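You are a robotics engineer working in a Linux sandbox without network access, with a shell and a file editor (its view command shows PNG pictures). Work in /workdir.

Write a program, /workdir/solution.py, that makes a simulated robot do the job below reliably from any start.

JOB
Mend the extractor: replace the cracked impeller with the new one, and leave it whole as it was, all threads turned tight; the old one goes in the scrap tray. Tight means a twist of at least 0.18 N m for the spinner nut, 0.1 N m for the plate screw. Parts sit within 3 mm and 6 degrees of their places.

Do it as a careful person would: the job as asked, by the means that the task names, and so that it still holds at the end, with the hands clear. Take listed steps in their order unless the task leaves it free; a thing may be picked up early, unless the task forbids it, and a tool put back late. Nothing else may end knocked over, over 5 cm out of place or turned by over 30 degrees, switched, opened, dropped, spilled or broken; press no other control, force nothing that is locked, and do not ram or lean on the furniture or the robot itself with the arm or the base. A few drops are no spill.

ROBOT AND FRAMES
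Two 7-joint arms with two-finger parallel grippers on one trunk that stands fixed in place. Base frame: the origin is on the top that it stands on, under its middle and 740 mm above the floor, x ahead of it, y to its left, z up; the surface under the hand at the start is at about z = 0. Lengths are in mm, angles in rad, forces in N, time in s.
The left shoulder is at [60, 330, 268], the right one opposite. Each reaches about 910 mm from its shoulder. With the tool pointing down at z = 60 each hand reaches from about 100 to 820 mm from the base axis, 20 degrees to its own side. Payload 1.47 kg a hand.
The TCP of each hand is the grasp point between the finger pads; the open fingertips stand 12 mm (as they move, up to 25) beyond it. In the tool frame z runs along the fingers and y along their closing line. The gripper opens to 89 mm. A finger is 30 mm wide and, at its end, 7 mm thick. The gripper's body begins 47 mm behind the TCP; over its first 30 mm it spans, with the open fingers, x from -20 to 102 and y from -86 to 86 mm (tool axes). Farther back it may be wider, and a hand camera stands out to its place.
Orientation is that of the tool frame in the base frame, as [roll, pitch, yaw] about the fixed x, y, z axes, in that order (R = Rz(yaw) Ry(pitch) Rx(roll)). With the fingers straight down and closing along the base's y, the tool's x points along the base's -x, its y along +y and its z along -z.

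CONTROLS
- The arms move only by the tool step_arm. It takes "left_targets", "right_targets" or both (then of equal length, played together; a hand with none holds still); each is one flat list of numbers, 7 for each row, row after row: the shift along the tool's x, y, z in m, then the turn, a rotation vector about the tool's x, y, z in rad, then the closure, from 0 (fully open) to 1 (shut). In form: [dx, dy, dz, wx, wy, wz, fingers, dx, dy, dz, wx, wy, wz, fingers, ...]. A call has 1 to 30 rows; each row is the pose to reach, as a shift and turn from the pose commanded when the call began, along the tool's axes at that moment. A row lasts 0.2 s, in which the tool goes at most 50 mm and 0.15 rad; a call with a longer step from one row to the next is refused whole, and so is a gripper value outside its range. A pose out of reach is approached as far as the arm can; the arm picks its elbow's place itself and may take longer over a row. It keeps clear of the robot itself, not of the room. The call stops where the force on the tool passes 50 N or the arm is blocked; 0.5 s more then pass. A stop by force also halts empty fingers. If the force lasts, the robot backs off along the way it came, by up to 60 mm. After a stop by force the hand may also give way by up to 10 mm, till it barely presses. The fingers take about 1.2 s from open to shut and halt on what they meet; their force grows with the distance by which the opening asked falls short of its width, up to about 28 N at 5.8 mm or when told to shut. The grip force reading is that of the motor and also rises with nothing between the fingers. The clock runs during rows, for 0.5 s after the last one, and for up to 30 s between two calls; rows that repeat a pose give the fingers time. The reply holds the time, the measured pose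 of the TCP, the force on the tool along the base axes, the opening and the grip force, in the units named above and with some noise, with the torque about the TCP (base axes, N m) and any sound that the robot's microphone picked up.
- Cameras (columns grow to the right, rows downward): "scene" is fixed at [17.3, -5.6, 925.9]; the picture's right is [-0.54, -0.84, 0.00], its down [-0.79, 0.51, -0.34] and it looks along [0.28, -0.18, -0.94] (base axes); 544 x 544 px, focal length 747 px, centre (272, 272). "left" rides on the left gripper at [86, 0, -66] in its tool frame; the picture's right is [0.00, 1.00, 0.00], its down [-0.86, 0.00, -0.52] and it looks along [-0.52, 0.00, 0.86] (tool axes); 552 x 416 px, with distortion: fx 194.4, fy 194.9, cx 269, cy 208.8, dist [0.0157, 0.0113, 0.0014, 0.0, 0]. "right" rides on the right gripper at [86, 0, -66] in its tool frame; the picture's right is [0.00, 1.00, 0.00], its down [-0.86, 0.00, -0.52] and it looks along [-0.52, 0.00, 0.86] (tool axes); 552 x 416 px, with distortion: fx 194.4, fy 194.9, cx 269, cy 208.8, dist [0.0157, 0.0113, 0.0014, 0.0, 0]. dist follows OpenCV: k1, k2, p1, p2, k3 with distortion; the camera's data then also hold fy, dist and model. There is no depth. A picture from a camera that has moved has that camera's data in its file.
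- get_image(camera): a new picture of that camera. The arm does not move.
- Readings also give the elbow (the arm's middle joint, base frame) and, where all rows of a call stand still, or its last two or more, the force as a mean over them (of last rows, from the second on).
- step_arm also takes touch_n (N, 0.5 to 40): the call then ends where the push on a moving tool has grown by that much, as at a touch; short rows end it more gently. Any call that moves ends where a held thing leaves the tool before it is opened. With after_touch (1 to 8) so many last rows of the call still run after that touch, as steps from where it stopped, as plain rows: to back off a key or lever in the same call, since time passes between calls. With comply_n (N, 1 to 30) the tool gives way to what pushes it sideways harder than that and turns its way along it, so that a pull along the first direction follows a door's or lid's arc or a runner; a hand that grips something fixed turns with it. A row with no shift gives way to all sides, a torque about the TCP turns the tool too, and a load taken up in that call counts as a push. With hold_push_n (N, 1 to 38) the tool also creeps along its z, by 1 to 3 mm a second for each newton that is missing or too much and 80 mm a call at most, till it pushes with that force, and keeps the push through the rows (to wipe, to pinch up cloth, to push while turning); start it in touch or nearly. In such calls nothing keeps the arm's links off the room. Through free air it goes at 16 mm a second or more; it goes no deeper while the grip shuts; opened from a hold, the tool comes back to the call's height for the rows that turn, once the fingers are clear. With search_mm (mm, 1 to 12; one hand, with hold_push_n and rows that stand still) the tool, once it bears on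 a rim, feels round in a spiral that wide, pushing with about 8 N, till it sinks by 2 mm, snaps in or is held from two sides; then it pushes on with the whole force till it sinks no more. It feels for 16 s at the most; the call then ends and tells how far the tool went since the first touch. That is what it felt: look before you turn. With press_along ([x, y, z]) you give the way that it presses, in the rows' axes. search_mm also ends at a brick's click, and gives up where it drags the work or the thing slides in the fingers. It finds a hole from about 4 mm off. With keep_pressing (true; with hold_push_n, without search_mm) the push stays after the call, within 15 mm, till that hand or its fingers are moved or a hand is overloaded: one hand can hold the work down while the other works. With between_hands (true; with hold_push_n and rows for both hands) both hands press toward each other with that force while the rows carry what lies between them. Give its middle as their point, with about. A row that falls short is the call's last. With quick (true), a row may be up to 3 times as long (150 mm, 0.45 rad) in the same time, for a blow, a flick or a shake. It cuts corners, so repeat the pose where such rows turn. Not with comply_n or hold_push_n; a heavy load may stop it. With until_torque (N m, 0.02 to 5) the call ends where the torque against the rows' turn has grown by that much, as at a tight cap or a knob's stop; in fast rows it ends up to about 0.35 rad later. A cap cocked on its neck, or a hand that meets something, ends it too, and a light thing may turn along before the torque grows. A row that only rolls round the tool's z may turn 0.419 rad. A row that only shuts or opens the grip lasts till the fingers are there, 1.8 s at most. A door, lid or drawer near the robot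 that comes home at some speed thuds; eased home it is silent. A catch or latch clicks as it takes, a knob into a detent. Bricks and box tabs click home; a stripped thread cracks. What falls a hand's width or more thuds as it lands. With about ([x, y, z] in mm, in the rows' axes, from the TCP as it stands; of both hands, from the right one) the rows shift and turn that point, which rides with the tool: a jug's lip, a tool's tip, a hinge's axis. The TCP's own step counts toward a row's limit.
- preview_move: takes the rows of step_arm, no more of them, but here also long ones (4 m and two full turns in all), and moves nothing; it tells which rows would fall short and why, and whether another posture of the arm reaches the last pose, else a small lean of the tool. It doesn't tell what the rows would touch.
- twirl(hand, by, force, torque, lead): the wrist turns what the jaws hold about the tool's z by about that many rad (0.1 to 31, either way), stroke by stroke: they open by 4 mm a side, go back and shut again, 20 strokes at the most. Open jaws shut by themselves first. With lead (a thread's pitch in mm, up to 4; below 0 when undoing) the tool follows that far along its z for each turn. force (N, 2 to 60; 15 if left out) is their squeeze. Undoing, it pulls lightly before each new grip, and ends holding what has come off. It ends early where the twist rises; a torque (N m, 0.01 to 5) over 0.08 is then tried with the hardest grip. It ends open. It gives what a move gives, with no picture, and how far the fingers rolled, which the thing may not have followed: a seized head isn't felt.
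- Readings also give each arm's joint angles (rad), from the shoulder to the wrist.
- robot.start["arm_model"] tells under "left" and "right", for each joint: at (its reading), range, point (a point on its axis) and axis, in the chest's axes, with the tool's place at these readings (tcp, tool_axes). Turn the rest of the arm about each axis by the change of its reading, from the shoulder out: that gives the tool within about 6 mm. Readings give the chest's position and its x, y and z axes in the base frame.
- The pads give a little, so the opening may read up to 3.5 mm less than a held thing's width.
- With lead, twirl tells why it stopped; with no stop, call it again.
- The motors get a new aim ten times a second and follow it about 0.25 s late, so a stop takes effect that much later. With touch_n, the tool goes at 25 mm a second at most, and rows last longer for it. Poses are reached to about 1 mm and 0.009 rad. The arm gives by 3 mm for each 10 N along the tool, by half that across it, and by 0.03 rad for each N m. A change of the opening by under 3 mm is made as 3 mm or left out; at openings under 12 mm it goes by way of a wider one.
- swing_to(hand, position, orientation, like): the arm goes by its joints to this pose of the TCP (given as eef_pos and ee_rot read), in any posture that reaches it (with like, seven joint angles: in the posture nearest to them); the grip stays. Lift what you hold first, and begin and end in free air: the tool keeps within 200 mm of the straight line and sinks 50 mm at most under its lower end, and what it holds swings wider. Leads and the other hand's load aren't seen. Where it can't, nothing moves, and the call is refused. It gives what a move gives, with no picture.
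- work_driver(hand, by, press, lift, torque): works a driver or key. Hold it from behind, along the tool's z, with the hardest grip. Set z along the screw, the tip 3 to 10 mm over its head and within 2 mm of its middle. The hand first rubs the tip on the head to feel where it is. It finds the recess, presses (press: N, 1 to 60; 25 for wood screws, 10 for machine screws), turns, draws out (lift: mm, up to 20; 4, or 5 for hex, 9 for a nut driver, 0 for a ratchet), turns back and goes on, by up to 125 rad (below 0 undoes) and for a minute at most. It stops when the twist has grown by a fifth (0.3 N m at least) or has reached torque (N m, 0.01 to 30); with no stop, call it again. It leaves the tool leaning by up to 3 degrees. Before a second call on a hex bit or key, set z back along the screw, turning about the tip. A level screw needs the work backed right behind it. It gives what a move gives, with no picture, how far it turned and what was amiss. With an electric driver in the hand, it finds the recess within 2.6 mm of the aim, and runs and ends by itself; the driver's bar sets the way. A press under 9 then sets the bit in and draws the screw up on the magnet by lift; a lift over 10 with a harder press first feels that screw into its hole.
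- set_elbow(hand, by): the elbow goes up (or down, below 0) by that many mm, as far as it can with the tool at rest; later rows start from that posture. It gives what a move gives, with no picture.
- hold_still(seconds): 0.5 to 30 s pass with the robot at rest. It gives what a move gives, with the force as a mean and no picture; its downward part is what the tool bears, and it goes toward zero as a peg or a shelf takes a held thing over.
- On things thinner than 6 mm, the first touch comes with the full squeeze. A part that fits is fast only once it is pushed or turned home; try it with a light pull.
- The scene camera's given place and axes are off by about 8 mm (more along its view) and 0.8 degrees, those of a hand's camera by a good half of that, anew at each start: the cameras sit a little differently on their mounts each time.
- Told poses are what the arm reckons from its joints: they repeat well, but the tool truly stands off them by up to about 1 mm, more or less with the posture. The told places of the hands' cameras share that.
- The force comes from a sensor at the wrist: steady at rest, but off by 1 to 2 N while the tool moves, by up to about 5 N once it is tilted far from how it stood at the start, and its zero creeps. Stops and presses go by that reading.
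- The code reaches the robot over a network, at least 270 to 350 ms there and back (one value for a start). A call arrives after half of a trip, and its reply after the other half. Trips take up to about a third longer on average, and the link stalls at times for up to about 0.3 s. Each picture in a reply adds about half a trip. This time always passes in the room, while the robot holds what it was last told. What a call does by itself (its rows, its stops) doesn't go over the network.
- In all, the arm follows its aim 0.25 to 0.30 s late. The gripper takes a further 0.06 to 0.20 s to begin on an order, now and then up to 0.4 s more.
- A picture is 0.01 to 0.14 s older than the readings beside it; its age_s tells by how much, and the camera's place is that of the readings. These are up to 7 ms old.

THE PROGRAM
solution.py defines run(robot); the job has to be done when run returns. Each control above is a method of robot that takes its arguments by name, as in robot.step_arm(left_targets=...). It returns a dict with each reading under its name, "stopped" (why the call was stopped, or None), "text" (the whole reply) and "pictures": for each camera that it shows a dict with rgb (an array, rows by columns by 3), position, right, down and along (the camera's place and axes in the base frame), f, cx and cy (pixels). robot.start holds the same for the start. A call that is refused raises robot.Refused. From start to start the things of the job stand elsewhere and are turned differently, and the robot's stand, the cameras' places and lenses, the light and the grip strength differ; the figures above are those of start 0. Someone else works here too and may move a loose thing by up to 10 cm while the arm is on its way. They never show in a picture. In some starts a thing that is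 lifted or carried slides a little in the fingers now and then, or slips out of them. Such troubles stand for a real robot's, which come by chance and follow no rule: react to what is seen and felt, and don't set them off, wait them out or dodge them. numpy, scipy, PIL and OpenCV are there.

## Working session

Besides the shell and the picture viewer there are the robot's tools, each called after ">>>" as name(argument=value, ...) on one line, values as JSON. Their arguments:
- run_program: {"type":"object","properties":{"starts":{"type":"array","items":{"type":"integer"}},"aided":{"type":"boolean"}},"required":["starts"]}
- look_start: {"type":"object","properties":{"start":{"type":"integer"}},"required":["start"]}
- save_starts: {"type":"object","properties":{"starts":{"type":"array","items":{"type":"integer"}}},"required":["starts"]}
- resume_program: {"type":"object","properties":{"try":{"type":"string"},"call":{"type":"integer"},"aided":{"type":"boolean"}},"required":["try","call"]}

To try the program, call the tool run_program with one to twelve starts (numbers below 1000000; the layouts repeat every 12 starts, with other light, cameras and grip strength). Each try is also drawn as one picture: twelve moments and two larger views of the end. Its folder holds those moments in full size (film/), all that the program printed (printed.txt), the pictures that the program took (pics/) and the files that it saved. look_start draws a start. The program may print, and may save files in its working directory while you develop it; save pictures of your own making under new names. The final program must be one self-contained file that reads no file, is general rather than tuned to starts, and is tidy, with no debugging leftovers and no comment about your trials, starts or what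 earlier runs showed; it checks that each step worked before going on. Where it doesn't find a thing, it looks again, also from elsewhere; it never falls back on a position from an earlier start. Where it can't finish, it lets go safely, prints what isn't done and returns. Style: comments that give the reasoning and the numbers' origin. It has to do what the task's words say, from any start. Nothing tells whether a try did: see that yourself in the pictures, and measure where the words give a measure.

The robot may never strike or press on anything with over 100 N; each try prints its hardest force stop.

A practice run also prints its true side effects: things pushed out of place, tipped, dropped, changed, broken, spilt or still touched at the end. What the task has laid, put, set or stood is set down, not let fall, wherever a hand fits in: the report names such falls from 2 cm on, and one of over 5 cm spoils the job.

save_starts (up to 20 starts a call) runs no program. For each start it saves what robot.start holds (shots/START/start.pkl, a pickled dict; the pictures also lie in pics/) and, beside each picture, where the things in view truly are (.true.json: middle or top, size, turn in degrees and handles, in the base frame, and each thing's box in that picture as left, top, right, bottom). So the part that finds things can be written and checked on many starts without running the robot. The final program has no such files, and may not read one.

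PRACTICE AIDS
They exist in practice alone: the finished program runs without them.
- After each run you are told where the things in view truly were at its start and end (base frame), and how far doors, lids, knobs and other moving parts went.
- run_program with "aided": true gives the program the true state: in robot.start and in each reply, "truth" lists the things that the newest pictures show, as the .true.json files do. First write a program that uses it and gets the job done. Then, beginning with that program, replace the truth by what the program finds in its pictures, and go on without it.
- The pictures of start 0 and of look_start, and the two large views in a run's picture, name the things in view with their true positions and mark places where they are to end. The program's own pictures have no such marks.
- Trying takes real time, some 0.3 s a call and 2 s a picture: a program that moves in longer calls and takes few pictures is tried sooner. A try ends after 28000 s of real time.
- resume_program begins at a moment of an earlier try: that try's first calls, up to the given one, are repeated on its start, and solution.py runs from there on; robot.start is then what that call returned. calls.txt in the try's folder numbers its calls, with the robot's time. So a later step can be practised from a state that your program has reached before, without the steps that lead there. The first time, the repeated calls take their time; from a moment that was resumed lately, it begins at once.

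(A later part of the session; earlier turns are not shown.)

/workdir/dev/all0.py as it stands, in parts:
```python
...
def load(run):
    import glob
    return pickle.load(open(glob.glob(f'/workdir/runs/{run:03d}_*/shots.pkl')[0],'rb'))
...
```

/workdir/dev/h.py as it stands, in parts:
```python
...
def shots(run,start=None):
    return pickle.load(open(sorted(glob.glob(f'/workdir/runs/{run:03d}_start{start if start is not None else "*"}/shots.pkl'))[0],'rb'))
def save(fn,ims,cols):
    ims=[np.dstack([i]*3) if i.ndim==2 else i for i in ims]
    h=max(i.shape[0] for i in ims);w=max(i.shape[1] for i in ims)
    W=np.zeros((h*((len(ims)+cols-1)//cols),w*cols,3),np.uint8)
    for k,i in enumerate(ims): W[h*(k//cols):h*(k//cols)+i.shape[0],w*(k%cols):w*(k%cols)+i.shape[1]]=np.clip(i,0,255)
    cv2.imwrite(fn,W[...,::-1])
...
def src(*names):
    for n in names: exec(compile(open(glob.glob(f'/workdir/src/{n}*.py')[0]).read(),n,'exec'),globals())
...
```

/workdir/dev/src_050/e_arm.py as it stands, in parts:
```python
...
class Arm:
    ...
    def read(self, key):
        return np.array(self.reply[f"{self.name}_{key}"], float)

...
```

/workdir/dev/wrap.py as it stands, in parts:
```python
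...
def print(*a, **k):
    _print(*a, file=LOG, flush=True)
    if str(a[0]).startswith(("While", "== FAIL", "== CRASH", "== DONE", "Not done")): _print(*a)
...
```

```bash
cd /workdir; cat > dev/e93.py <<'E'
import re,glob,sys
for f in sorted(glob.glob('runs/04[6-9]_*/log.txt')+glob.glob('runs/050_*/log.txt')):
    out=[]; step=0
    for l in open(f):
        if l.startswith('== STEP'): step=int(l.split()[2])
        m=re.match(r'  #(\d+) t\d+ (\w) (\w+) .*\(([-\d.]+) ([-\d.]+) ([-\d.]+) y([-\d.]+).* J(-?\d+)/(-?\d+)/(-?\d+)',l)
        if m and abs(float(m[6])-470)<3 and abs(float(m[4])-310)<4:
            out.append((step,m[2],int(m[8]),int(m[9]),int(m[10])))
    odd=[o for o in out if abs(o[3])>45]
    print(f[5:17],len(out),odd[:7])
E
python3 dev/e93.py; python3 - <<'E'
import pickle,glob
for s in (0,1,2,3,4,5,6,7,8,9,10,11):
    fs=glob.glob(f'/workdir/shots/{s}/start.pkl')
    if not fs: continue
    S=pickle.load(open(fs[0],'rb')); import numpy as np
    print(s,np.round(np.degrees(S['left_joint angles'])),np.round(np.degrees(S['right_joint angles'])))
print(S['arm_model']['left'])
print(S['arm_model']['right'])
E
```

```text
046_start132 41 []
046_start133 32 []
046_start134 7 []
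046_start135 15 [(4, 'l', 52, 150, 104), (5, 'l', 64, 151, 101)]
046_start136 128 [(4, 'r', 39, -159, 106), (4, 'r', 39, -161, 106), (4, 'r', 39, -161, 107), (4, 'r', 39, -160, 107), (4, 'r', 39, -160, 107), (4, 'r', 39, -160, 107), (4, 'r', 39, -160, 106)]
046_start137 16 []
046_start138 8 []
046_start139 13 []
046_start140 8 []
046_start141 32 []
046_start142 56 [(8, 'l', 59, 149, 103)]
046_start143 33 []
047_start144 5 []
047_start145 6 []
047_start146 4 []
047_start147 5 []
047_start148 5 []
047_start149 4 []
047_start150 4 []
047_start151 4 []
047_start152 4 []
047_start153 4 []
047_start154 7 []
047_start155 5 []
048_start156 23 []
048_start157 13 [(1, 'r', 57, 149, 103)]
048_start158 7 []
048_start159 15 []
048_start160 9 [(0, 'r', 59, 149, 103), (2, 'r', 58, 150, 103), (8, 'r', 53, 149, 104), (12, 'r', 53, 149, 104)]
048_start161 21 []
048_start162 13 []
048_start163 8 []
048_start164 8 []
048_start165 20 []
048_start166 10 []
048_start167 9 []
049_start168 25 []
049_start169 18 []
049_start170 9 []
049_start171 15 []
049_start172 17 []
049_start173 14 []
049_start174 11 []
049_start175 20 []
049_start176 11 []
049_start177 11 []
049_start178 19 []
049_start179 18 []
050_start180 12 []
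050_start181 11 [(2, 'r', 59, 149, 103), (2, 'r', 59, 149, 103), (2, 'r', 59, 149, 103), (2, 'r', 59, 149, 103), (2, 'r', 59, 149, 103), (2, 'r', 59, 149, 103)]
050_start182 4 []
050_start183 4 []
050_start184 8 []
050_start185 8 []
050_start186 18 [(8, 'r', 54, 149, 104), (8, 'r', 50, 150, 105), (8, 'r', 68, 153, 100), (8, 'r', 65, 151, 101), (8, 'r', 61, 150, 102), (8, 'r', 50, 150, 105), (8, 'r', 48, 151, 105)]
050_start187 18 []
050_start188 8 []
050_start189 11 []
050_start190 10 []
050_start191 9 []
0 [  35.   12.    8.   92.   -2.   76. -137.] [-61. -24.  25. 127.  10.  75. 140.]
1 [  43.    2.    5.  102.   -0.   76. -133.] [-70. -24.  37. 128.  15.  72. 140.]
2 [  28.   10.   14.  101.   -3.   69. -138.] [-51. -40.  25. 129.  16.  88. 148.]
3 [  34.   18.   14.   90.   -5.   72. -132.] [-59. -30.  22. 127.  11.  81. 139.]
4 [  10.    8.   12.   98.   -2.   74. -158.] [ 105.  -41.  -81.  102.  -41.   87. -150.]
5 [  24.    8.   16.   96.   -2.   77. -140.] [-76. -23.  49. 124.  18.  72. 145.]
6 [  28.   10.   13.   86.   -2.   85. -139.] [-55. -40.  36. 127.  22.  87. 153.]
7 [-50. -25.  12. 118.   5.  86. 141.] [  28.   10.   13.  100.   -2.   70. -138.]
8 [  45.    7.    6.   90.   -1.   82. -129.] [-56. -36.  23. 125.  13.  90. 143.]
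9 [-48. -22.  17. 126.   7.  75. 147.] [  29.    8.   11.   96.   -2.   76. -140.]
10 [  43.    3.    5.  108.   -0.   69. -132.] [-52. -48.  21. 145.  16.  81. 140.]
11 [  29.   18.   11.   84.   -4.   78. -140.] [-73. -22.  46. 127.  17.  69. 145.]
{'at': [0.50719, 0.31957, 0.19513, 1.46485, -0.06266, 1.3652, -2.43508], 'range': [[-3.05433, 3.05433], [-2.02458, 2.05949], [-3.05433, 3.05433], [-0.05236, 3.15905], [-3.05433, 3.05433], [-1.65806, 3.10669], [-3.05433, 3.05433]], 'point': [[60.0, 330.0, 0.0], [60.0, 330.0, 0.0], [140.5, 285.3, 278.2], [178.3, 252.6, 262.0], [448.7, 28.6, 267.1], [448.7, 28.6, 267.1], [506.4, -20.5, 169.9]], 'axis': [[0.0, 0.0, -1.0], [0.4857, 0.8741, 0.0], [-0.2747, 0.1526, -0.9494], [0.6374, 0.7681, -0.0609], [-0.7449, 0.6345, 0.2062], [0.6485, 0.7612, 0.0003], [0.0014, -0.0016, 1.0]], 'slides': [False, False, False, False, False, False, False], 'tcp': [506.2, -20.2, 20.1], 'tool_axes': [[-1.0, -0.0009, 0.0014], [-0.0008, 1.0, 0.0016], [-0.0014, 0.0016, -1.0]]}
{'at': [-1.27392, -0.38135, 0.79954, 2.22477, 0.28903, 1.20393, 2.52427], 'range': [[-3.05433, 3.05433], [-2.02458, 2.05949], [-3.05433, 3.05433], [-0.05236, 3.15905], [-3.05433, 3.05433], [-1.65806, 3.10669], [-3.05433, 3.05433]], 'point': [[60.0, -330.0, 0.0], [60.0, -330.0, 0.0], [28.1, -225.7, 272.0], [74.0, -247.2, 285.6], [369.1, -429.9, 232.1], [369.1, -429.9, 232.1], [431.0, -474.0, 135.1]], 'axis': [[0.0, 0.0, 1.0], [0.9563, 0.2925, 0.0], [-0.1089, 0.3559, 0.9282], [0.4719, 0.8403, -0.2669], [0.7606, -0.5411, -0.3587], [0.5795, 0.815, -0.0008], [-0.0004, -0.0007, -1.0]], 'slides': [False, False, False, False, False, False, False], 'tcp': [430.9, -474.1, -14.7], 'tool_axes': [[-1.0, 0.0007, 0.0004], [0.0007, 1.0, -0.0007], [-0.0004, -0.0007, -1.0]]}
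```

```bash
cd /workdir; cat src/d_room.py
```

```text
# ---------------------------------------------------------------------------------- the room

MAP = grid((160, 0), (500, 760), 5, 0)  # all of the table that a hand can reach
EASEL = (210.0, 193.0, 265.0)  # the leaflet's easel: half width, depth, height


def table_map(views):
    """Which cells of MAP show bare table, and which were seen at all.

    The table's colour is the commonest one ahead of the robot. Ratios of colours stay the same
    in shadow, and tell it from the stand and everything white. The floor is much like it, so the
    map ends where the smooth area does: at the step in brightness along the table's edges.
    """
    ahead = (MAP[..., 0] > 100) & (MAP[..., 0] < 340) & (np.abs(MAP[..., 1]) < 450)
    seen, bare, smooth = np.zeros((3, *MAP.shape[:2]))
    for view in views:
        pixels = view.project(MAP)
        visible = view.sees(pixels)
        image = np.log(cv2.GaussianBlur(view.rgb, (0, 0), 1.2) + 5)
        steps = view.sample(cv2.morphologyEx(image[..., 1], cv2.MORPH_GRADIENT, np.ones((5, 5))), pixels)
        red, green, blue = np.moveaxis(view.sample(image, pixels), -1, 0)
        colour = np.stack([red - green, green - blue, green], -1)
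        off = colour - np.median(colour[visible & ahead], 0)
        alike = visible & np.all(np.abs(off - [0.01, 0.01, -0.25]) < [0.055, 0.08, 0.8], -1)
        seen += visible
        bare += alike
        smooth += alike & (steps < 0.09)

    def area(votes):  # a cell may be hidden from most sides
        cells = ndimage.binary_opening(votes >= np.maximum(0.3 * seen, 1), np.ones((4, 4)))
        labels, _ = ndimage.label(cells)
        return np.isin(labels, labels[ahead & cells])

    core = area(smooth)
    rows, columns = (np.flatnonzero(core.sum(axis) > 35) for axis in (1, 0))
    bounds = np.zeros_like(core)
    bounds[rows[0]:rows[-1] + 1, columns[0]:columns[-1] + 1] = True
    return area(bare * bounds), seen > 0


def find_easel(table, seen):
    """The middle of the easel's front foot, with yaw pointing to its back, and the match's score.

    In the table map it is the one straight-edged blank of its width with table on three sides.
    """
    signs = np.where(table, -1, 1).astype(np.float32) * seen
    spots = grid((0, 0), 260, 5, 0)
    best = (0.0, None)
    for yaw in np.arange(0, 2 * np.pi, 0.04):
        x, y = np.moveaxis(np.abs((spots @ frame(pose((0, 0), 0, yaw)))[..., :2] - [40, 0]), -1, 0)
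        inside = (x < 40) & (y < EASEL[0])
        front = ~inside & (y < EASEL[0]) & (x < 70) & (spots[..., :2] @ heading(yaw) < 0)
        ends = (x < 40) & (y >= EASEL[0]) & (y < EASEL[0] + 40)
        shape = inside / inside.sum() - 0.6 * front / front.sum() - 0.4 * ends / ends.sum()
        match = cv2.filter2D(signs, -1, shape.astype(np.float32) / 2, borderType=cv2.BORDER_CONSTANT)
        cell = np.unravel_index(match.argmax(), match.shape)
        if match[cell] > best[0]:
            best = (float(match[cell]), pose(MAP[cell], 0, yaw))
    return best[1], best[0]


def find_stand(views, stand):
    """The stand's pose, and in how many pictures the driver shows in it.

    The driver is the one upright thing that is red at its cap, dark below and red again at its
    collar. The stand's base then lies on that side of it where the pictures show most wood.
    """
    votes = 0
    for view in views:
        pixels = [view.project(MAP + [0, 0, z]) for z in (205, 160, 124)]
        cap, shank, collar = (view.sample(view.plane("red"), p) for p in pixels)
        dark = 110 + view.sample(view.plane("dark"), pixels[1])
        likeness = np.min([cap / 70, collar / 50, dark / 30, (30 - shank) / 20], 0).clip(0, 1) * view.sees(pixels[0])
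        votes += cv2.blur(cv2.dilate(cv2.blur(np.float32(likeness), (3, 3)), np.ones((4, 4), np.uint8)), (4, 4))
    bore = MAP[np.unravel_index(votes.argmax(), votes.shape)]
    base = grid((0, 0), stand.half - 5, 8, 12).reshape(-1, 3)

    def wood(at):
        pixels = [(view, view.project(place(at, base))) for view in views]
        return np.mean(np.concatenate([[0]] + [view.sample(view.plane("wood"), p)[view.sees(p)] for view, p in pixels]))

    poses = [compose(pose(bore, 0, yaw), pose(np.negative(BORE), 0, 0)) for yaw in np.arange(-np.pi, np.pi, 0.1)]
    return max(poses, key=wood), float(votes.max())


def find_spout(views, at):
    """Of the four quarter turns of the fan's pose, the one that puts the spout where the pictures show it."""
    x, y, half_x, half_y, top = SPOUT
    spots = grid((x, y + 8), (half_x + 14, half_y + 6), 3, top).reshape(-1, 3)
    out = np.max(np.abs(spots[:, :2] - [x, y]) - [half_x, half_y], 1)

    def contrast(turned):
        gains = [0]
        for view in views:
            pixels = view.project(place(turned, spots))
            white, seen = view.sample(view.plane("white"), pixels), view.sees(pixels)
            if seen.mean() > 0.8:
                gains.append(white[seen & (out < -4)].mean() - white[seen & (out > 4)].mean())
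        return np.mean(gains)

    return max((at + [0, 0, 0, k * QUARTER, 0, 0] for k in range(4)), key=contrast)


def hand_balls(width):
    """Balls (x, y, height over the TCP, radius) that fill the hand, its camera and the wrist."""
    side, tip = width / 2, 15 - finger_reach(width)
    return np.array([(0, s * y, z, r) for s in (-1, 1) for y, z, r in
                     ((side, tip, 15), (side + 8, 22, 16), (side + 22, 47, 22), (34, 85, 32))]
                    + [(0, 0, 78, 42), (0, 0, 125, 48), (0, 0, 175, 48), (0, 0, 235, 52),
                       (86, 0, 70, 22), (60, 0, 108, 18)], float)


def arm_balls(arm, poses, width):
    """Centres (pose, ball, xyz) and radii of balls on the hand and the forearm, and the arm's slack.

    The slack is how far each pose lies inside the arm's range, in mm or the like. The wrist
    stands 247 over the TCP and 76 toward the shoulder; upper arm and forearm are 298 and 351
    long. With the wrist under 150 from the shoulder the elbow is at its stop, and the arm then
    swings it out sideways, where these balls no longer tell where it is.
    """
    axes, hand = frame(poses), hand_balls(width)
    up = axes[..., 2]
    wrist = poses[:, :3] + 247 * up
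    out = (wrist - arm.shoulder) * [1, 1, 0]
    radius = np.linalg.norm(out, axis=1)
    out /= radius[:, None] + 1e-9
    azimuth = np.arctan2(out[:, 1], out[:, 0])
    wrist -= 76 * (out - np.sum(out * up, 1, keepdims=True) * up)
    offset = wrist - arm.shoulder
    span = np.linalg.norm(offset, axis=1)
    rise = (np.arctan2(offset[:, 2], np.sum(offset * out, 1))
            + np.arccos(np.clip((298 ** 2 + span ** 2 - 351 ** 2) / (2 * 298 * span), -1, 1)))
    elbow = arm.shoulder + 298 * (np.cos(rise)[:, None] * out + np.sin(rise)[:, None] * [0, 0, 1])
    forearm = wrist[:, None] + np.linspace(0, 1, 5)[:, None] * (elbow - wrist)[:, None]
    centres = np.concatenate([poses[:, None, :3] + hand[:, :3] @ axes.transpose(0, 2, 1), forearm], 1)
    twist, swing = np.abs(poses[:, 3] - azimuth), np.abs(azimuth)
    slack = np.min([640 - span, 2 * (span - 150), 600 * (2.66 - rise), 100 * (3.3 - twist), 100 * (2.7 - swing)], 0)
    return centres, np.r_[hand[:, 3], np.full(5, 58.0)], slack


def rod_distance(points, a, b):
    a, along = np.array(a, float), np.subtract(b, a)
    t = np.clip((points - a) @ along / (along @ along), 0, 1)
    return np.linalg.norm(points - a - t[..., None] * along, axis=-1)


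def base_distance(points, arm):
    return rod_distance(points, arm.shoulder * [1, 1, 0], arm.shoulder + [0, 0, 20]) - 66


class Room:
    """Everything that a hand or its load must keep clear of."""

    def __init__(self, arms, parts):
        self.arms, self.parts = arms, parts
        self.easel = self.table = None
        self.walls = (-np.inf, np.inf, np.inf)
        self.known_free = max(arm.aim[0] for arm in arms) + 50  # no wall stands where a hand started

    def survey(self, views):
        """Maps the table's top and the easel, once the parts are known."""
        self.easel, self.walls = None, (-np.inf, np.inf, np.inf)
        self.table, seen = table_map(views)
        hidden = self.distance(MAP) < 20
        easel, score = find_easel(self.table, seen & ~hidden)
        self.easel = easel if score > 0.72 else None
        x, y, _ = MAP[self.table].T
        self.walls = y.min(), y.max(), max(x.max(), self.known_free)  # one may stand at each edge
        self.table |= hidden & np.all((MAP >= [x.min(), y.min(), 0]) & (MAP <= [x.max(), y.max(), 0]), -1)

    def table_room(self, points):
        """How far the points lie inside the bare table."""
        cells = np.round((points[..., 1::-1] - MAP[0, 0, 1::-1]) / 5)
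        room = 5 * ndimage.distance_transform_edt(np.pad(self.table, 1))
        return ndimage.map_coordinates(room, np.moveaxis(cells + 1, -1, 0), order=0)

    def distance(self, points, near=None, bases=True):
        """From points to the nearest fixture or part, but for held parts and those stacked at near."""
        right, left, ahead = self.walls
        gaps = [points[..., 1] - right, left - points[..., 1], ahead - points[..., 0]]
        boxes = [(pose((0, 0), 0, 0), (-22, 0, 84, 45, 112))]  # the foot and plate of the robot's mast
        for part in self.parts:
            at, held = part.at, any(arm.load is part for arm in self.arms)
            if at is None or held:
                continue
            if near is None or cdist([at[:2]], np.atleast_2d(near)[:, :2]).min() > max(0.7 * part.half[0], 30):
                boxes += [(at, box) for box in part.boxes]
        for at, (x, y, half_x, half_y, top) in boxes:
            flat = points[..., :2] - at[:2]
            out = np.stack([np.abs(flat @ heading(at[3]) - x) - half_x,
                            np.abs(flat @ heading(at[3] + QUARTER) - y) - half_y, points[..., 2] - at[2] - top])
            gaps.append(np.linalg.norm(np.maximum(out, 0), axis=0) + np.minimum(out.max(0), 0))
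        if self.easel is not None:
            half, depth, height = EASEL
            flat = points[..., :2] - self.easel[:2]
            back, aside = flat @ heading(self.easel[3]), flat @ heading(self.easel[3] + QUARTER)
            over = (points[..., 2] * depth - back * height) / np.hypot(depth, height)
            gaps.append(np.max([np.abs(aside) - half, over, -back, points[..., 2] - height], 0) - 5)
        gaps.append(rod_distance(points, (0, 0, 100), (-150, 0, 800)) - 24)  # the mast's pole
        gaps += [base_distance(points, arm) for arm in self.arms if bases]
        return np.min(gaps, 0)

    def clearance(self, arm, poses, width, near=None, other=None, with_load=False):
        """How much room the arm has in each pose, with the other hand at rest or at (pose, width)."""
        poses = np.atleast_2d(poses)
        centres, radii, slack = arm_balls(arm, poses, width)
        if with_load and arm.load is not None:
            outline = place(arm.held, arm.load.outline)
            centres = np.concatenate([poses[:, None, :3] + outline @ frame(poses).transpose(0, 2, 1), centres], 1)
            radii = np.r_[np.zeros(len(outline)), radii]
        other_pose, other_width = other or (arm.other.rest, OPEN)
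        theirs, sizes, _ = arm_balls(arm.other, other_pose[None], other_width)
        # Its upper arm starts from a link that stands out toward the robot's middle.
        link = arm.other.shoulder + [*(80 * heading(arm.other.azimuth(other_pose) - arm.other.side * QUARTER)), 5]
        theirs = np.vstack([theirs[0], np.linspace(link, theirs[0, -1], 4)])
        between = cdist(centres.reshape(-1, 3), theirs) - np.r_[sizes, np.full(4, 60)]
        own = base_distance(centres, arm)
        own[:, -5:] = np.inf  # the forearm folds over its own base as far as the elbow's stop lets it
        gaps = np.min([self.distance(centres, near, bases=False), own, base_distance(centres, arm.other),
                       between.min(1).reshape(own.shape)], 0) - radii
        return np.minimum(gaps.min(1), slack)

    def routes(self, arm, start, goal, width, other):
        """Clear ways past the other hand at (pose, width) as lists of corners, the quickest first; low ones for a load."""
        def room(poses):
            return self.clearance(arm, poses, width, other=other, with_load=True).min()

        margin = min(12.0, room([start, goal]) - 1)
        low, top = sorted([start[2], goal[2]])
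        levels = [top] + [z for z in np.arange(100, 420, 40.0) if z > low and abs(z - top) > 10]
        ways = [[start, goal], [start, at_height(start, goal[2]), goal], [start, at_height(goal, start[2]), goal]]
        widest = max(abs(start[1]), abs(goal[1]), 330)
        for z in levels:
            ends = at_height(start, z), at_height(goal, z)
            ways.append([start, *ends, goal])
            for x in (150, 230, 310, 390):
                for y in np.arange(-480.0, 481, 80):
                    if abs(y) <= widest:
                        for yaw in ((start[3] + goal[3]) / 2, arm.azimuth((x, y))):
                            ways.append([start, ends[0], pose((x, y), z, yaw), ends[1], goal])

        def cost(way):
            steps = np.diff(way, axis=0)
            rows = np.maximum(np.linalg.norm(steps[:, :3], axis=1) / 40, np.linalg.norm(steps[:, 3:], axis=1) / 0.14)
            return np.sum(rows + 1.5 * (rows > 0)) + (way[1][2] / 15 if arm.load is not None and len(way) > 3 else 0)

        for way in sorted(ways, key=cost):
            if room(way) >= margin and room(polyline(way, 15, 0.15)) >= margin:
                yield way

    def free_spots(self, arm, part, near, turn):
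        """Poses for the part on bare table, within the arm's easy reach, nearest to near first.

        turn is the part's yaw in the hand, which faces away from its shoulder, more or less.
        """
        spots = MAP[::4, ::4].reshape(-1, 3)
        reach = arm.radius(spots.T)
        spots = spots[(reach > 220) & (reach < 620) & (spots[:, 0] > 80) & (self.table_room(spots) > 50)]
        poses = np.array([pose(spot, 0, arm.azimuth(spot) + turn + aside) for spot in spots for aside in (0, 0.5, -0.5)])
        poses = poses.reshape(-1, 6)
        cover = np.vstack([part.outline, part.outline / 2, [(0, 0, 0)]])
        cover = poses[:, None, :3] + cover @ frame(poses).transpose(0, 2, 1)
        room = np.minimum(self.table_room(cover), self.distance(cover)).min(1, initial=40)
        cost = np.linalg.norm(poses[:, :2] - near[:2], axis=1) - 6 * room
        for at in poses[np.argsort(cost + 1e4 * (room < 18), kind="stable")][:np.sum(room >= 18)]:
            tool = pose(at, part.grip_height, at[3] - turn)
            if self.clearance(arm, [tool, tool + [0, 0, 90, 0, 0, 0]], OPEN).min() > 20:
                yield at

    def slides(self, housing, margin):
        """Ways along which the fan can be slid, as lists of shifts from where it is, the shortest first."""
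        start, shifts = housing.pose, grid((0, 0), 200, 10, 0)
        outline = place(start, np.vstack([housing.outline, square(SPOUT[2:4], 0, 3)[0] + [*SPOUT[:2], 0]]))
        points = shifts[:, :, None] + outline
        room, first = self.distance(points, start).min(-1), (len(shifts) // 2,) * 2
        free = (room >= min(room[first] - 1, margin)) & (self.table_room(points) > 0).all(-1)
        ways = [[first]]
        for way in ways:
            yield [pose(shifts[cell], 0, 0) for cell in way]
            for step in ((0, 1), (1, 0), (0, -1), (-1, 0), (1, 1), (-1, 1), (1, -1), (-1, -1)):
                cell = tuple(np.clip(np.add(way[-1], step), 0, len(shifts) - 1))
                if free[cell] and cell != first:
                    free[cell] = False
                    ways.append([*way, cell])
```

```bash
cd /workdir; cat dev/x_seat5.py; cat dev/h.py; cat dev/e91.py; sed -n 1,140p src/b_see.py
```

```text
def XT(arm, tag):
    arm.look(); tr = list(STATE["last"]["truth"])
    if sum(t["name"] == "plate screw" for t in tr) < 2: tr += arm.robot.get_image(camera=arm.other.name)["truth"] + arm.robot.get_image(camera="scene")["truth"]
    H = STATE["job"].housing.pose
    sc = sorted({tuple(int(v) for v in ((np.r_[t["centre"]] - H[:3]) @ frame(H)).round()) + (t["tilt"],) for t in tr if t["name"] == "plate screw" and "centre" in t}, reverse=True)
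    pl = [(t["centre"][2] - 7, t["tilt"]) for t in tr if t["name"] == "inlet plate" and "centre" in t][:1]
    print("X   %-8s" % tag, sc, pl); return max([s[3] for s in sc] + [99 * (s[2] < 55) for s in sc] + [0])
_settle = Job.settle
def settle_(self, arm, at, slack=2.5):
    if arm.load is self.plate: arm.look(); print("X   hover", (arm.load_pose() - at)[:2])
    return _settle(self, arm, at, slack)
Job.settle = settle_
_centre = Job.centre_screws
def centre_(self, arm):
    arm.look(); _centre(self, arm); arm.look()
Job.centre_screws = centre_
def xplate(job):
    STATE["job"] = job
    for k in range(7):
        print("X trial", k)
        if not job.attempt("x on", job.put_on_plate): return
        arm = next(a for a in job.arms if np.linalg.norm(a.aim[:2] - job.housing.pose[:2]) < 40)
        if XT(arm, "END") > 28 or k == 6: return
        if not job.attempt("x off", lambda: job.put_aside(job.plate)): return
_steps = Job.steps
Job.steps = lambda self: _steps(self)[:4] + [("xseat", lambda: xplate(self))]
_attempt = Job.attempt
Job.attempt = lambda self, name, step: self.works(name, step) if name == "xseat" else _attempt(self, name, step)
import sys,glob,pickle,json,time
import numpy as np, cv2
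np.set_printoptions(precision=2, suppress=True, linewidth=220)
def shots(run,start=None):
    return pickle.load(open(sorted(glob.glob(f'/workdir/runs/{run:03d}_start{start if start is not None else "*"}/shots.pkl'))[0],'rb'))
def save(fn,ims,cols):
    ims=[np.dstack([i]*3) if i.ndim==2 else i for i in ims]
    h=max(i.shape[0] for i in ims);w=max(i.shape[1] for i in ims)
    W=np.zeros((h*((len(ims)+cols-1)//cols),w*cols,3),np.uint8)
    for k,i in enumerate(ims): W[h*(k//cols):h*(k//cols)+i.shape[0],w*(k%cols):w*(k%cols)+i.shape[1]]=np.clip(i,0,255)
    cv2.imwrite(fn,W[...,::-1])
def truth(S,name):
    for P in S:
        for t in P.get('truth') or []:
            if t['name']==name and 'centre' in t: return np.r_[t['centre'],t['yaw']]
def src(*names):
    for n in names: exec(compile(open(glob.glob(f'/workdir/src/{n}*.py')[0]).read(),n,'exec'),globals())
def view(P,mount=None):
    o=np.array(P['position']);C=np.array([P['right'],P['down'],P['along']]).T
    a=np.arctan2(.52,.854); M=np.array([[0,1,0],[-np.cos(a),0,-np.sin(a)],[-np.sin(a),0,np.cos(a)]]).T
    tool=P['pose'] if 'pose' in P else pose_of(P['p'],P['R']@FLIP,0)
    return View(P,tool,P['w'],np.zeros(6) if mount is None else mount)
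def draw(v,part,p,scale=2,box=None):
    im=cv2.resize(v.rgb.astype(np.uint8),None,fx=scale,fy=scale,interpolation=cv2.INTER_CUBIC)
    im[cv2.resize(v.clear,None,fx=scale,fy=scale)==0,2]=255
    eye=(v.camera()[0]-p[:3])@frame(p); allp=[]
    for e in part.edges:
        pts=e.points
        if e.foot is not None: pts=np.where((np.sum((eye-pts)*e.normals,1)>0)[:,None],e.foot,pts)
        uv=(v.project(place(p,pts))+.5)*scale-.5; allp.append(uv)
        for q in uv: cv2.circle(im,(int(q[0]*8),int(q[1]*8)),10,(255,0,255),-1,cv2.LINE_AA,3)
    if box:
        c=np.vstack(allp).mean(0); im=cv2.getRectSubPix(im,(box,box),(float(c[0]),float(c[1])))
    return im
def fake(tool,w=89,rgb=None):
    a=np.arctan2(.52,.854); M=np.array([[0,1,0],[-np.cos(a),0,-np.sin(a)],[-np.sin(a),0,np.cos(a)]]).T
    R=frame(tool)@FLIP; C=R@M
    P=dict(rgb=np.zeros((416,552,3),np.uint8) if rgb is None else rgb,position=tool[:3]+R@[86.4,0,-66.6],right=C[:,0],down=C[:,1],along=C[:,2],f=194.4,fy=194.9,cx=269,cy=208.8,dist=[0.0157,0.0113,0.0014,0,0])
    return View(P,tool,w,np.zeros(6))
def unproject(v,uv):
    K=np.array([[v.focal[0],0,v.centre[0]],[0,v.focal[1],v.centre[1]],[0,0,1]]); o,C=v.camera()
    xy=cv2.undistortPoints(np.array(uv,float).reshape(-1,1,2),K,v.dist).reshape(-1,2); d=np.c_[xy,np.ones(len(xy))]@C.T
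    return o,d
def onplane(v,uv,p,axis,val):
    o,d=unproject(v,uv); F=frame(p); o=(o-p[:3])@F; d=d@F
    return o+d*((val-o[axis])/d[:,axis])[:,None]
def flat(v,p,z,half,cell):
    G=grid((0,0),half,cell,z); return v.sample(v.rgb,v.project(place(p,G)))[::-1]
class Stub:
    class Refused(Exception): pass
    def __init__(s): s.start=pickle.load(open(sorted(glob.glob('/workdir/shots/*/start.pkl'))[0],'rb'))
def offjob(run,start,k='end'):
    job=Job(Stub()); S=pickle.loads(pickle.load(open(f'/workdir/runs/{run:03d}_start{start}/snaps.pkl','rb'))[k][1])
    for p in job.room.parts: p.pose=S['parts'].get(p.name)
    for a in job.arms:
        d=S['arms'][a.name]; a.mount[:]=d['mount']; a.aim=a.rest.copy(); a.opening=89
    job.room.easel,job.room.table,w=S['room']
    job.room.walls=w if len(w)==3 else (*w,max(MAP[job.room.table][:,0].max(),595 if start%12==4 else 0))
    if run<=35:
        e,w=job.room.easel,job.room.walls; job.room.easel=None; job.room.walls=(-1e9,1e9,1e9); x,y,_=MAP[job.room.table].T
        job.room.table|=(job.room.distance(MAP)<20)&np.all((MAP>=[x.min(),y.min(),0])&(MAP<=[x.max(),y.max(),0]),-1); job.room.easel,job.room.walls=e,w
    vars(job).update(S['job']); return job
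exec(open('dev/h.py').read()); src('a','b','c')
ims=[]
for s,ks in ((186,(51,52)),(187,(45,47)),(189,(45,46))):
    S=shots(50,s)
    for k in ks:
        P=S[k]; print(s,k,P['call'],P['load'],P['who'][-4:])
        ims.append(cv2.resize(P['rgb'][40:330,80:470],None,fx=2,fy=2,interpolation=cv2.INTER_CUBIC))
save('v1.png',ims,2)
# ---------------------------------------------------------------------------------- the parts

class Edge:
    """Points on a visible edge of a part, with their outward normals, in the part's axes.

    With a width it is a bright strip of that width, else a step down in the colour channel.
    Where the camera stands outside a side wall, the outline runs along the wall's foot instead.
    """

    def __init__(self, outline, channel, width=0.0, foot=None):
        self.points, self.normals = outline
        self.channel, self.width = channel, width
        self.foot = None if foot is None else foot[0]


def square(half, z, count=12):
    t, one = np.linspace(-0.85, 0.85, count), np.ones(count)
    unit = np.vstack([np.c_[one, t], np.c_[t, one], np.c_[-one, t], np.c_[t, -one]])
    return np.c_[unit * half, np.full(4 * count, z)], np.c_[np.trunc(unit), np.zeros(4 * count)]


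def ring(radius, z, centre=(0.0, 0.0), count=36):
    normals = np.c_[heading(np.arange(count) * 2 * np.pi / count).T, np.zeros(count)]
    return normals * radius + [centre[0], centre[1], z], normals


def mirrored(points, normal):
    """These points and their mirror images across the x axis, all with one normal."""
    points, normals = np.array(points, float), np.tile(np.array(normal, float), (len(points), 1))
    return np.vstack([points, points * [1, -1, 1]]), np.vstack([normals, normals * [1, -1, 1]])


class Part:
    """A thing's shape and, once it is known, its pose.

    half, height: the box around it, with more boxes (x, y, half x, half y, top) in extra;
    period: the turn after which its edges look the same (0: round);
    grip: height of the TCP over its underside, the part's width there, and the opening to come in
    with; home: the height of its underside in the fan.
    """

    def __init__(self, name, half, height, period, edges, grip=(0, 0, 0), home=0.0, extra=()):
        self.name, self.half, self.height = name, np.broadcast_to(half, 2), height
        self.period, self.edges, self.home = period, edges, home
        self.grip_height, self.grip_width, self.opening = grip
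        self.grip_turns = np.arange(0, 6.28, period or np.pi / 8)  # the hand's yaws, from the part's
        self.boxes = [(0, 0, *self.half, height), *extra]
        outline = square(self.half, 0, 8)[0] if period else ring(self.half[0], 0, count=12)[0]
        corners = [(x, y, 0) for x in (-self.half[0], self.half[0]) for y in (-self.half[1], self.half[1])]
        self.outline = np.vstack([outline, corners]) if period else outline
        self.play = np.array([5, 1, 3, 0.02, 0.06, 0.005])  # how far it may lie off in the fingers
        self.pose = None  # set only while it lies loose, out of its place in its host
        self.host, self.seat = None, pose((0, 0), home, 0)

    @property
    def at(self):
        if self.pose is not None:
            return self.pose.copy()
        return None if self.host is None or self.host.pose is None else compose(self.host.pose, self.seat)

    @property
    def aside(self):
        return self.pose is not None and self.pose[2] < 8


# ---------------------------------------------------------------------------------- pictures

# Mixes of red, green and blue in which each part stands out from the table and its neighbours.
CHANNELS = {"white": (0.1, 0.4, 0.5), "dark": (-0.4, -0.4, -0.2), "red": (1.0, -1.0, 0.0),
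            "green": (-0.6, 1.0, 0.0), "blue": (-1.0, 0.2, 0.8), "wood": (0.25, 0.75, -1.0),
            "steel": (1.0, 0.0, 0.0)}


def finger_reach(width):
    """How far the fingertips stand beyond the TCP: they swing on 52 mm links."""
    return np.sqrt(52.0 ** 2 - ((width - 20) / 2) ** 2) - 26.75


class View:
    """One picture of a hand camera. mount is that camera's shared, calibrated mounting error."""

    def __init__(self, picture, tool, width, mount):
        self.rgb = picture["rgb"].astype(np.float32)
        self.told_origin = np.array(picture["position"], float)
        self.told_axes = np.array([picture["right"], picture["down"], picture["along"]], float).T
        self.focal = np.array([picture["f"], picture.get("fy", picture["f"])])
        self.centre = np.array([picture["cx"], picture["cy"]])
        self.dist = np.array(picture.get("dist", np.zeros(5)), float)
        self.tool, self.mount, self.planes = tool, mount, {}

        # The fingers, their links and the gripper's body (from 27 mm behind the TCP) hide the rest.
        clear = np.ones(self.rgb.shape[:2], np.uint8)
        inner, tip = width / 2 - 1, -finger_reach(width) - 1
        for side in (-1, 1):
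            for outline in (((inner, tip), (inner + 9, tip), (inner, 25), (inner + 17, 25)),
                            ((inner, 8), (inner + 26, 8), (inner - 8, 45), (inner + 50, 45))):
                corners = [(x, side * y, z) for x in (-17, 17) for y, z in outline]
                pixels = self.project(place(tool, corners), np.zeros(6))
                cv2.fillConvexPoly(clear, cv2.convexHull(pixels.astype(np.int32)), 0)
        clear[int(self.project(place(tool, (0, 0, 38)), np.zeros(6))[1]):] = 0
        self.clear = cv2.erode(clear, np.ones((11, 11), np.uint8), borderValue=0)

    def hide(self, part, at):
        """Leaves out the part at that pose, and what lies behind it."""
        points = place(at, np.vstack([part.outline, part.outline + [0, 0, part.height]]))
        hull = cv2.convexHull(self.project(points).astype(np.int32))
        cv2.fillConvexPoly(self.clear, hull, 0)
        cv2.polylines(self.clear, [hull], True, 0, 11)

    def camera(self, mount=None):
        mount = self.mount if mount is None else mount
        return (self.told_origin + self.told_axes @ mount[:3],
                self.told_axes @ Rotation.from_rotvec(mount[3:]).as_matrix())

    def project(self, points, mount=None):
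        origin, axes = self.camera(mount)
        c = (np.asarray(points) - origin) @ axes
        depth = np.maximum(c[..., 2], 0.3 * np.abs(c[..., :2]).max(-1) + 1e-6)  # keeps what is behind outside
        x, y = c[..., 0] / depth, c[..., 1] / depth
        k1, k2, p1, p2, k3 = self.dist
        r2 = x * x + y * y
        gain = 1 + r2 * (k1 + r2 * (k2 + r2 * k3))
        return self.centre + self.focal * np.stack([x * gain + 2 * p1 * x * y + p2 * (r2 + 2 * x * x),
                                                    y * gain + 2 * p2 * x * y + p1 * (r2 + 2 * y * y)], -1)

    def plane(self, channel):
        if channel not in self.planes:
            self.planes[channel] = self.rgb @ np.float32(CHANNELS[channel])
        return self.planes[channel]

    def sample(self, image, pixels):
        pixels = np.asarray(pixels, np.float32)
        flat = pixels.reshape(-1, pixels.shape[-2], 2)
        return cv2.remap(image, flat, None, cv2.INTER_LINEAR).reshape(pixels.shape[:-1] + image.shape[2:])

    def sees(self, pixels):
        return self.sample(self.clear, pixels) > 0

    def trace(self, edge, points, normals, reach):
        """Seeks the edge within reach pixels across each expected point.
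```

```bash
cd /workdir; sed -n 140,291p src/b_see.py; awk '/^== STEP 9/{f=1} f' runs/050_start187/log.txt | grep -vE "unreachable|search" | head -40 | cut -c1-170
```

```text
        """Seeks the edge within reach pixels across each expected point.

        Returns the pixels found, the directions sought in, which were in view and which showed it.
        """
        pixels = self.project(points)
        along = self.project(points + np.cross(normals, [0, 0, 1])) - pixels
        along /= np.linalg.norm(along, axis=1, keepdims=True) + 1e-9
        across = along[:, ::-1] * [1, -1]
        scale = np.sum((self.project(points + normals) - pixels) * across, 1)
        across *= np.sign(scale)[:, None]
        steps = np.arange(-reach, reach + 0.1, 0.25)

        def drop(offset):
            def profile(shift):
                spots = pixels[:, None] + (steps + (offset + shift)[:, None])[..., None] * across[:, None]
                return sum(self.sample(self.plane(edge.channel), spots + a * along[:, None]) for a in (-1.5, 0, 1.5))
            return (profile(-0.75) - profile(0.75)) / 3

        half = edge.width * np.abs(scale) / 2
        strength = np.maximum(drop(half), 0)
        if edge.width:
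            strength = np.sqrt(strength * np.maximum(-drop(-half), 0))
        strength = ndimage.gaussian_filter1d(strength, 2, axis=1, mode="nearest")
        best = strength.argmax(1)
        inside = np.clip(best, 1, len(steps) - 2)
        before, peak, after = (strength[np.arange(len(points)), inside + k] for k in (-1, 0, 1))
        fine = np.clip((before - after) / (2 * (before - 2 * peak + after) - 1e-6), -1, 1)
        found = pixels + (steps[inside] + 0.25 * fine)[:, None] * across
        visible = self.sees(pixels)
        return found, across, visible, visible & (best == inside) & (peak > 5)  # 5: above the grain


def grid(centre, half, cell, z):
    """A level grid of points; rows run along y, columns along x."""
    half = np.broadcast_to(half, 2)
    x, y = (centre[k] + cell * np.arange(-(half[k] // cell), half[k] // cell + 1) for k in (0, 1))
    return np.stack(np.broadcast_arrays(x[None], y[:, None], float(z)), -1)


def stencil(edge_list, yaw, cell):
    """What the edges look like from straight above: +1 on their bright side, -1 on the dark one."""
    band = 2.5 * cell
    size = int((max(np.linalg.norm(e.points[:, :2], axis=1).max() + e.width for e in edge_list) + band) / cell) + 1
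    spots = grid((0, 0), size * cell, cell, 0) @ frame(pose((0, 0), 0, yaw))
    image = np.zeros(spots.shape[:2], np.float32)
    for edge in edge_list:
        apart, nearest = cKDTree(edge.points[:, :2]).query(spots[..., :2])
        out = np.sum((spots - edge.points[nearest]) * edge.normals[nearest], -1)
        if edge.width:
            out = np.abs(out) - edge.width / 2
        spacing = np.linalg.norm(edge.points[1] - edge.points[0])
        near = (np.abs(out) < band) & (apart < band + edge.width / 2 + spacing / 2)
        image[near] = np.clip(-2 * out[near] / cell, -1, 1)
    used = image != 0
    image[used] -= image[used].mean()
    return image / np.linalg.norm(image), used.astype(np.float32)


def search(views, part, z, centre, half):
    """The best match for a part that stands at height z, within half of centre: (pose, score).

    Each picture is laid flat at the height of the part's first edge and correlated with the
    stencil. Only a real part lies at the same place in all of them; the leaflet's prints do not.
    """
    level = part.edges[0].points[0, 2]
    edge_list = [e for e in part.edges if abs(e.points[0, 2] - level) < 3]
    cell = float(np.clip(part.half[0] / 18, 1, 2.5 if len(edge_list) > 1 or part.edges[0].width else 4))
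    spots = grid(centre, np.add(half, 1.5 * part.half[0]), cell, z + level)
    yaws = np.arange(0, part.period, 0.06) if part.period else [0.0]
    stencils = [stencil(edge_list, yaw, cell) for yaw in yaws]
    used = np.max([u for _, u in stencils], 0)
    scores, turns = [], []
    for view in views:
        pixels = view.project(spots)
        seen = view.sees(pixels)
        flat = view.sample(view.plane(edge_list[0].channel), pixels)
        flat = np.where(seen, flat - np.median(flat[seen]) if seen.any() else 0, 0).astype(np.float32)
        mean, power = (cv2.filter2D(f, -1, used / used.sum()) for f in (flat, flat * flat))
        spread = np.sqrt(np.maximum(power - mean * mean, 0) + 10 ** 2)  # 10: less is no contrast
        match = np.array([cv2.filter2D(flat, -1, s) / np.sqrt(u.sum()) for s, u in stencils]) / spread
        scores.append(match.max(0))
        turns.append(match.argmax(0))
    # Uncalibrated cameras are off by up to 12 mm each.
    slack = np.ones((2 * int(12 / cell) + 1,) * 2, np.uint8)
    scores = np.array(scores) * np.all(np.abs(spots[..., :2] - centre[:2]) <= half, -1)
    votes = sum(cv2.dilate(np.maximum(s, 0) ** 3, slack) for s in scores)
    scores *= cv2.dilate(np.uint8(votes >= votes.max()), slack)
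    k, row, column = np.unravel_index(scores.argmax(), scores.shape)
    return pose(spots[row, column], z, yaws[turns[k][row, column]]), float(scores[k, row, column])


# How far each of a pose's six numbers may be off before a fit (0: it is taken as known).
STANDING = np.array([20, 20, 0, 0.3, 0, 0])
ANY_HEIGHT = np.array([20, 20, 20, 0.3, 0, 0])
FALLEN = np.array([20, 20, 10, 0.3, 0.03, 0.03])
MOUNTING = np.array([5, 5, 5, 0.01, 0.01, 0.01])  # as far as the cameras are said to be off


def fit(views, part, guess, doubt=STANDING, reach=6.0, seems_at=None, about=np.zeros(6)):
    """Fits the part's edges to the pictures: (pose, share of the points in view that agree).

    doubt is given for the pose about in the part's axes, reach in pixels. Given the pose at which the
    part seems to be in each picture, the mounting error of their camera is fitted too, and stored.
    """
    calibrate = seems_at is not None
    doubt = np.r_[doubt * [1, 1, 1, part.period > 0, 1, 1], MOUNTING * calibrate]
    free = doubt > 0
    now = np.r_[np.zeros(6), views[0].mount]
    pivot, back = compose(guess, about), inverse(about)
    axes = frame(pivot)
    least = 0.3 * sum(len(edge.points) for edge in part.edges)  # a few points prove nothing

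    def misses(values):
        trial = now.copy()
        trial[free] = values
        return np.concatenate([
            np.sum((view.project(pivot[:3] + place(trial, points) @ axes.T, trial[6:] if calibrate else None)
                    - found) * across, 1) for view, points, found, across in matches])

    for pixels in (reach, max(0.6 * reach, 3), 3, 2.5):
        matches, in_view = [], 0
        for view, at in zip(views, seems_at or [compose(compose(pivot, now[:6]), back)] * len(views)):
            eye = (view.camera()[0] - at[:3]) @ frame(at)
            rows = []
            for edge in part.edges:
                points = edge.points
                if edge.foot is not None:
                    outside = np.sum((eye - points) * edge.normals, 1) > 0
                    points = np.where(outside[:, None], edge.foot, points)
                found, across, visible, good = view.trace(edge, place(at, points), edge.normals @ frame(at).T, pixels)
                rows.append((place(back, points[good]), found[good], across[good]))
                in_view += visible.sum()
            matches.append((view, *map(np.vstack, zip(*rows))))
        if sum(len(m[1]) for m in matches) < 8:
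            return guess.copy(), 0.0
        soft = 4.0 if seems_at else pixels / 6  # misses beyond this many pixels count ever less
        now[free] = least_squares(lambda v: np.r_[soft * np.arcsinh(misses(v) / soft), v / doubt[free]],
                                  now[free], x_scale=doubt[free], max_nfev=15).x
        seems_at = None
        if calibrate:
            views[0].mount[:] = now[6:]
    agreeing = np.sum(np.abs(misses(now[free])) < 1.2)
    return compose(compose(pivot, now[:6]), back), float(agreeing / max(in_view, least))


def seeming_pose(view, part, near, half):
    """Where a camera that isn't calibrated shows the part, at whatever height: (pose, share)."""
    guess, _ = max((search([view], part, near[2] + up, near, half) for up in (-10, -5, 0, 5, 10)), key=lambda s: s[1])
    guess[3] = near[3] + wrap(guess[3] - near[3], part.period)
    return fit([view], part, guess, ANY_HEIGHT, 4)


== STEP 9 tightening the plate screws at call 482 cpu 34
  #484 t1040 l travel n14  (56.1 -104.5 249.6 y-141.7 l-0.3,-0.1) F[-0.5 -0.6 -0.3] Mz0.02 w54.7 J-8/26/121  
    fit[46] stand x1 (55.4 -145.8 0.0 y-52.8 l0.0,0.0) share 0.79 moved 1.4 
    fit[46] stand x1 (55.4 -145.8 0.0 y-52.8 l0.0,0.0) share 0.79 moved 1.7 
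  #486 t1042 l align n3  (57.6 -102.9 249.6 y-142.7 l0.2,-0.1) F[-0.7 -0.5 -0.1] Mz0.02 w54.7 J-8/26/121  
  #487 t1045 l fetch n14 t5 (57.5 -102.9 183.2 y-142.7 l0.3,-0.1) F[-0.8 -0.4  0.4] Mz0.01 w54.7 J-4/27/128  
  #488 t1047 l grip n1  (57.6 -103.0 183.9 y-142.7 l0.2,-0.1) F[-0.7 -0.5  0.4] Mz0.01 w29.1 J-4/27/128  
  #489 t1050 l lift n10 t7 (57.3 -103.1 208.3 y-142.7 l0.2,-0.1) F[-0.8 -0.1 -1.4] Mz0.01 w29.1 J-6/26/126  
  #490 t1052 l lift n6  (57.8 -102.9 271.9 y-142.6 l0.2,-0.1) F[-0.7 -0.4 -1.1] Mz0.01 w29.1 J-9/26/118  
    fit[47] driver x1 (56.1 -104.1 97.2 y-142.4 l0.2,-0.1) share 0.95 moved 3.2 
    fit[47] driver x1 (56.5 -104.0 98.4 y-142.5 l-0.2,-0.3) share 0.94 moved 2.1 
    fit[47] driver x1 (61.9 -99.0 99.9 y-142.6 l0.2,-0.1) share 0.00 moved 0.0 
    fit[47] driver x1 (61.9 -99.0 99.9 y-142.6 l0.2,-0.1) share 0.00 moved 0.0 
    fit[47] driver x1 (55.9 -104.2 97.4 y-142.4 l0.2,-0.1) share 0.89 moved 4.8 
    fit[47] driver x1 (56.8 -103.8 99.6 y-142.5 l-0.6,-0.6) share 0.89 moved 5.1 
  #494 t1062 l travel n37  (158.2 55.4 253.1 y64.3 l-0.1,-0.1) F[-0.7  0.  -0.9] Mz0.01 w29.1 J-52/41/143  
    fit[48] housing x1 (165.2 115.9 0.0 y263.9 l0.0,0.0) share 1.00 moved 2.5 
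    fit[48] housing x1 (165.2 115.9 0.0 y263.9 l0.0,0.0) share 1.00 moved 0.3 
    fit[49] driver x1 (157.9 55.7 78.3 y64.8 l-0.1,-0.1) share 1.00 moved 1.9 
    fit[49] driver x1 (157.7 55.5 78.8 y64.8 l0.0,0.2) share 1.00 moved 2.2 
    fit[49] driver x1 (157.8 55.6 78.1 y64.8 l-0.1,-0.1) share 1.00 moved 3.9 
    fit[49] driver x1 (157.9 55.9 77.5 y64.8 l-0.2,-0.3) share 1.00 moved 4.3 
    fit[49] driver x1 (157.9 55.9 78.5 y64.8 l-0.1,-0.1) share 0.95 moved 7.7 
    fit[49] driver x1 (158.5 57.4 81.0 y64.7 l-0.2,-0.2) share 0.94 moved 6.6 
  #497 t1065 l gauge_driver n1  (141.4 56.0 244.1 y64.3 l-0.1,-0.1) F[-0.6 -0.2 -0.6] Mz0.01 w29.1 J-54/41/144  
  #498 t1067 l lower n6 t3 (141.7 55.9 227.7 y64.3 l-0.1,-0.2) F[-0.7  0.2  0.8] Mz0.02 w29.1 J-54/43/147 row 6 (left hand): the force on the tool changed by as much as w
  #499 t1069 l gauge_driver n4 h5 (141.8 55.5 227.7 y64.2 l-0.1,-0.2) F[-1.   0.7  4.3] Mz0.02 w29.1 J-54/43/146  
  #501 t1071 l gauge_driver n3  (141.3 55.7 241.7 y64.3 l-0.1,-0.1) F[-0.7 -0.3 -0.9] Mz0.01 w29.1 J-54/42/145  
    fit[50] driver x1 (141.2 56.4 56.0 y64.9 l0.2,0.6) share 0.94 moved 0.3 
    fit[50] screw x1 (159.1 56.1 62.2 y0.0 l0.0,0.0) share 0.38 moved 1.2 
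While tightening the plate screws: the driver's tip and the screw are not where they should be.
  #502 t1072 l free_hands n1  (141.2 56.0 241.3 y64.3 l-0.1,-0.1) F[-0.9 -0.2 -0.9] Mz0.01 w29.1 J-54/42/145  
  #503 t1073 r free_hands n1  (310.5 -330.7 469.3 y25.9 l0.1,-0.0) F[-0.9  0.5  0. ] Mz-0.02 w38.1 J-45/-26/105  
  #504 t1076 l free_hands n11  (141.1 55.3 274.1 y64.3 l-0.1,-0.2) F[-0.8 -0.5 -0.9] Mz0.01 w29.1 J-54/39/140  
  #507 t1086 l travel n38  (57.2 -102.0 273.8 y-143.3 l0.1,0.3) F[-0.9 -0.1 -1. ] Mz0.01 w29.1 J-9/25/119  
    fit[51] stand x1 (55.3 -144.8 0.0 y-51.6 l0.0,0.0) share 0.89 moved 1.0 
    fit[51] stand x1 (55.3 -144.8 0.0 y-51.6 l0.0,0.0) share 0.89 moved 1.0 
    fit[52] driver x1 (56.6 -104.3 99.4 y-142.6 l-0.1,0.2) share 1.00 moved 1.5 
    fit[52] driver x1 (56.5 -104.4 99.1 y-142.6 l-0.0,0.3) share 1.00 moved 1.7 
    fit[52] driver x1 (56.7 -104.2 99.2 y-142.6 l-0.1,0.2) share 1.00 moved 7.3 
```

```bash
cd /workdir; cat > dev/e94.py <<'E'
exec(open('dev/h.py').read()); src('a','b','c')
ims=[]
for s,ks in ((187,(45,50)),(189,(45,46))):
    S=shots(50,s)
    for k in ks:
        P=S[k]; print(s,k,P['call'],P['load'],P['who'][-4:],P['pose'])
        ims.append(cv2.resize(P['rgb'][40:330,80:470],None,fx=2,fy=2,interpolation=cv2.INTER_CUBIC))
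save('v1.png',ims,2)
E
python3 dev/e94.py
```

```text
187 45 476 plate ['works', 'put_on_plate', 'bring_square', 'check_load'] [164.6  118.7   96.5   -0.89  -0.    -0.  ]
187 50 500 driver ['<genexpr>', 'turn_screw', 'aim_driver', 'gauge_driver'] [141.8   55.5  227.7    1.12  -0.    -0.  ]
189 45 454 plate ['works', 'put_on_plate', 'bring_square', 'check_load'] [174.6  111.2   98.4   -0.83  -0.    -0.  ]
189 46 472 plate ['works', 'free_hands', 'park', 'check_load'] [140.   579.3   99.9    1.26   0.    -0.  ]
```

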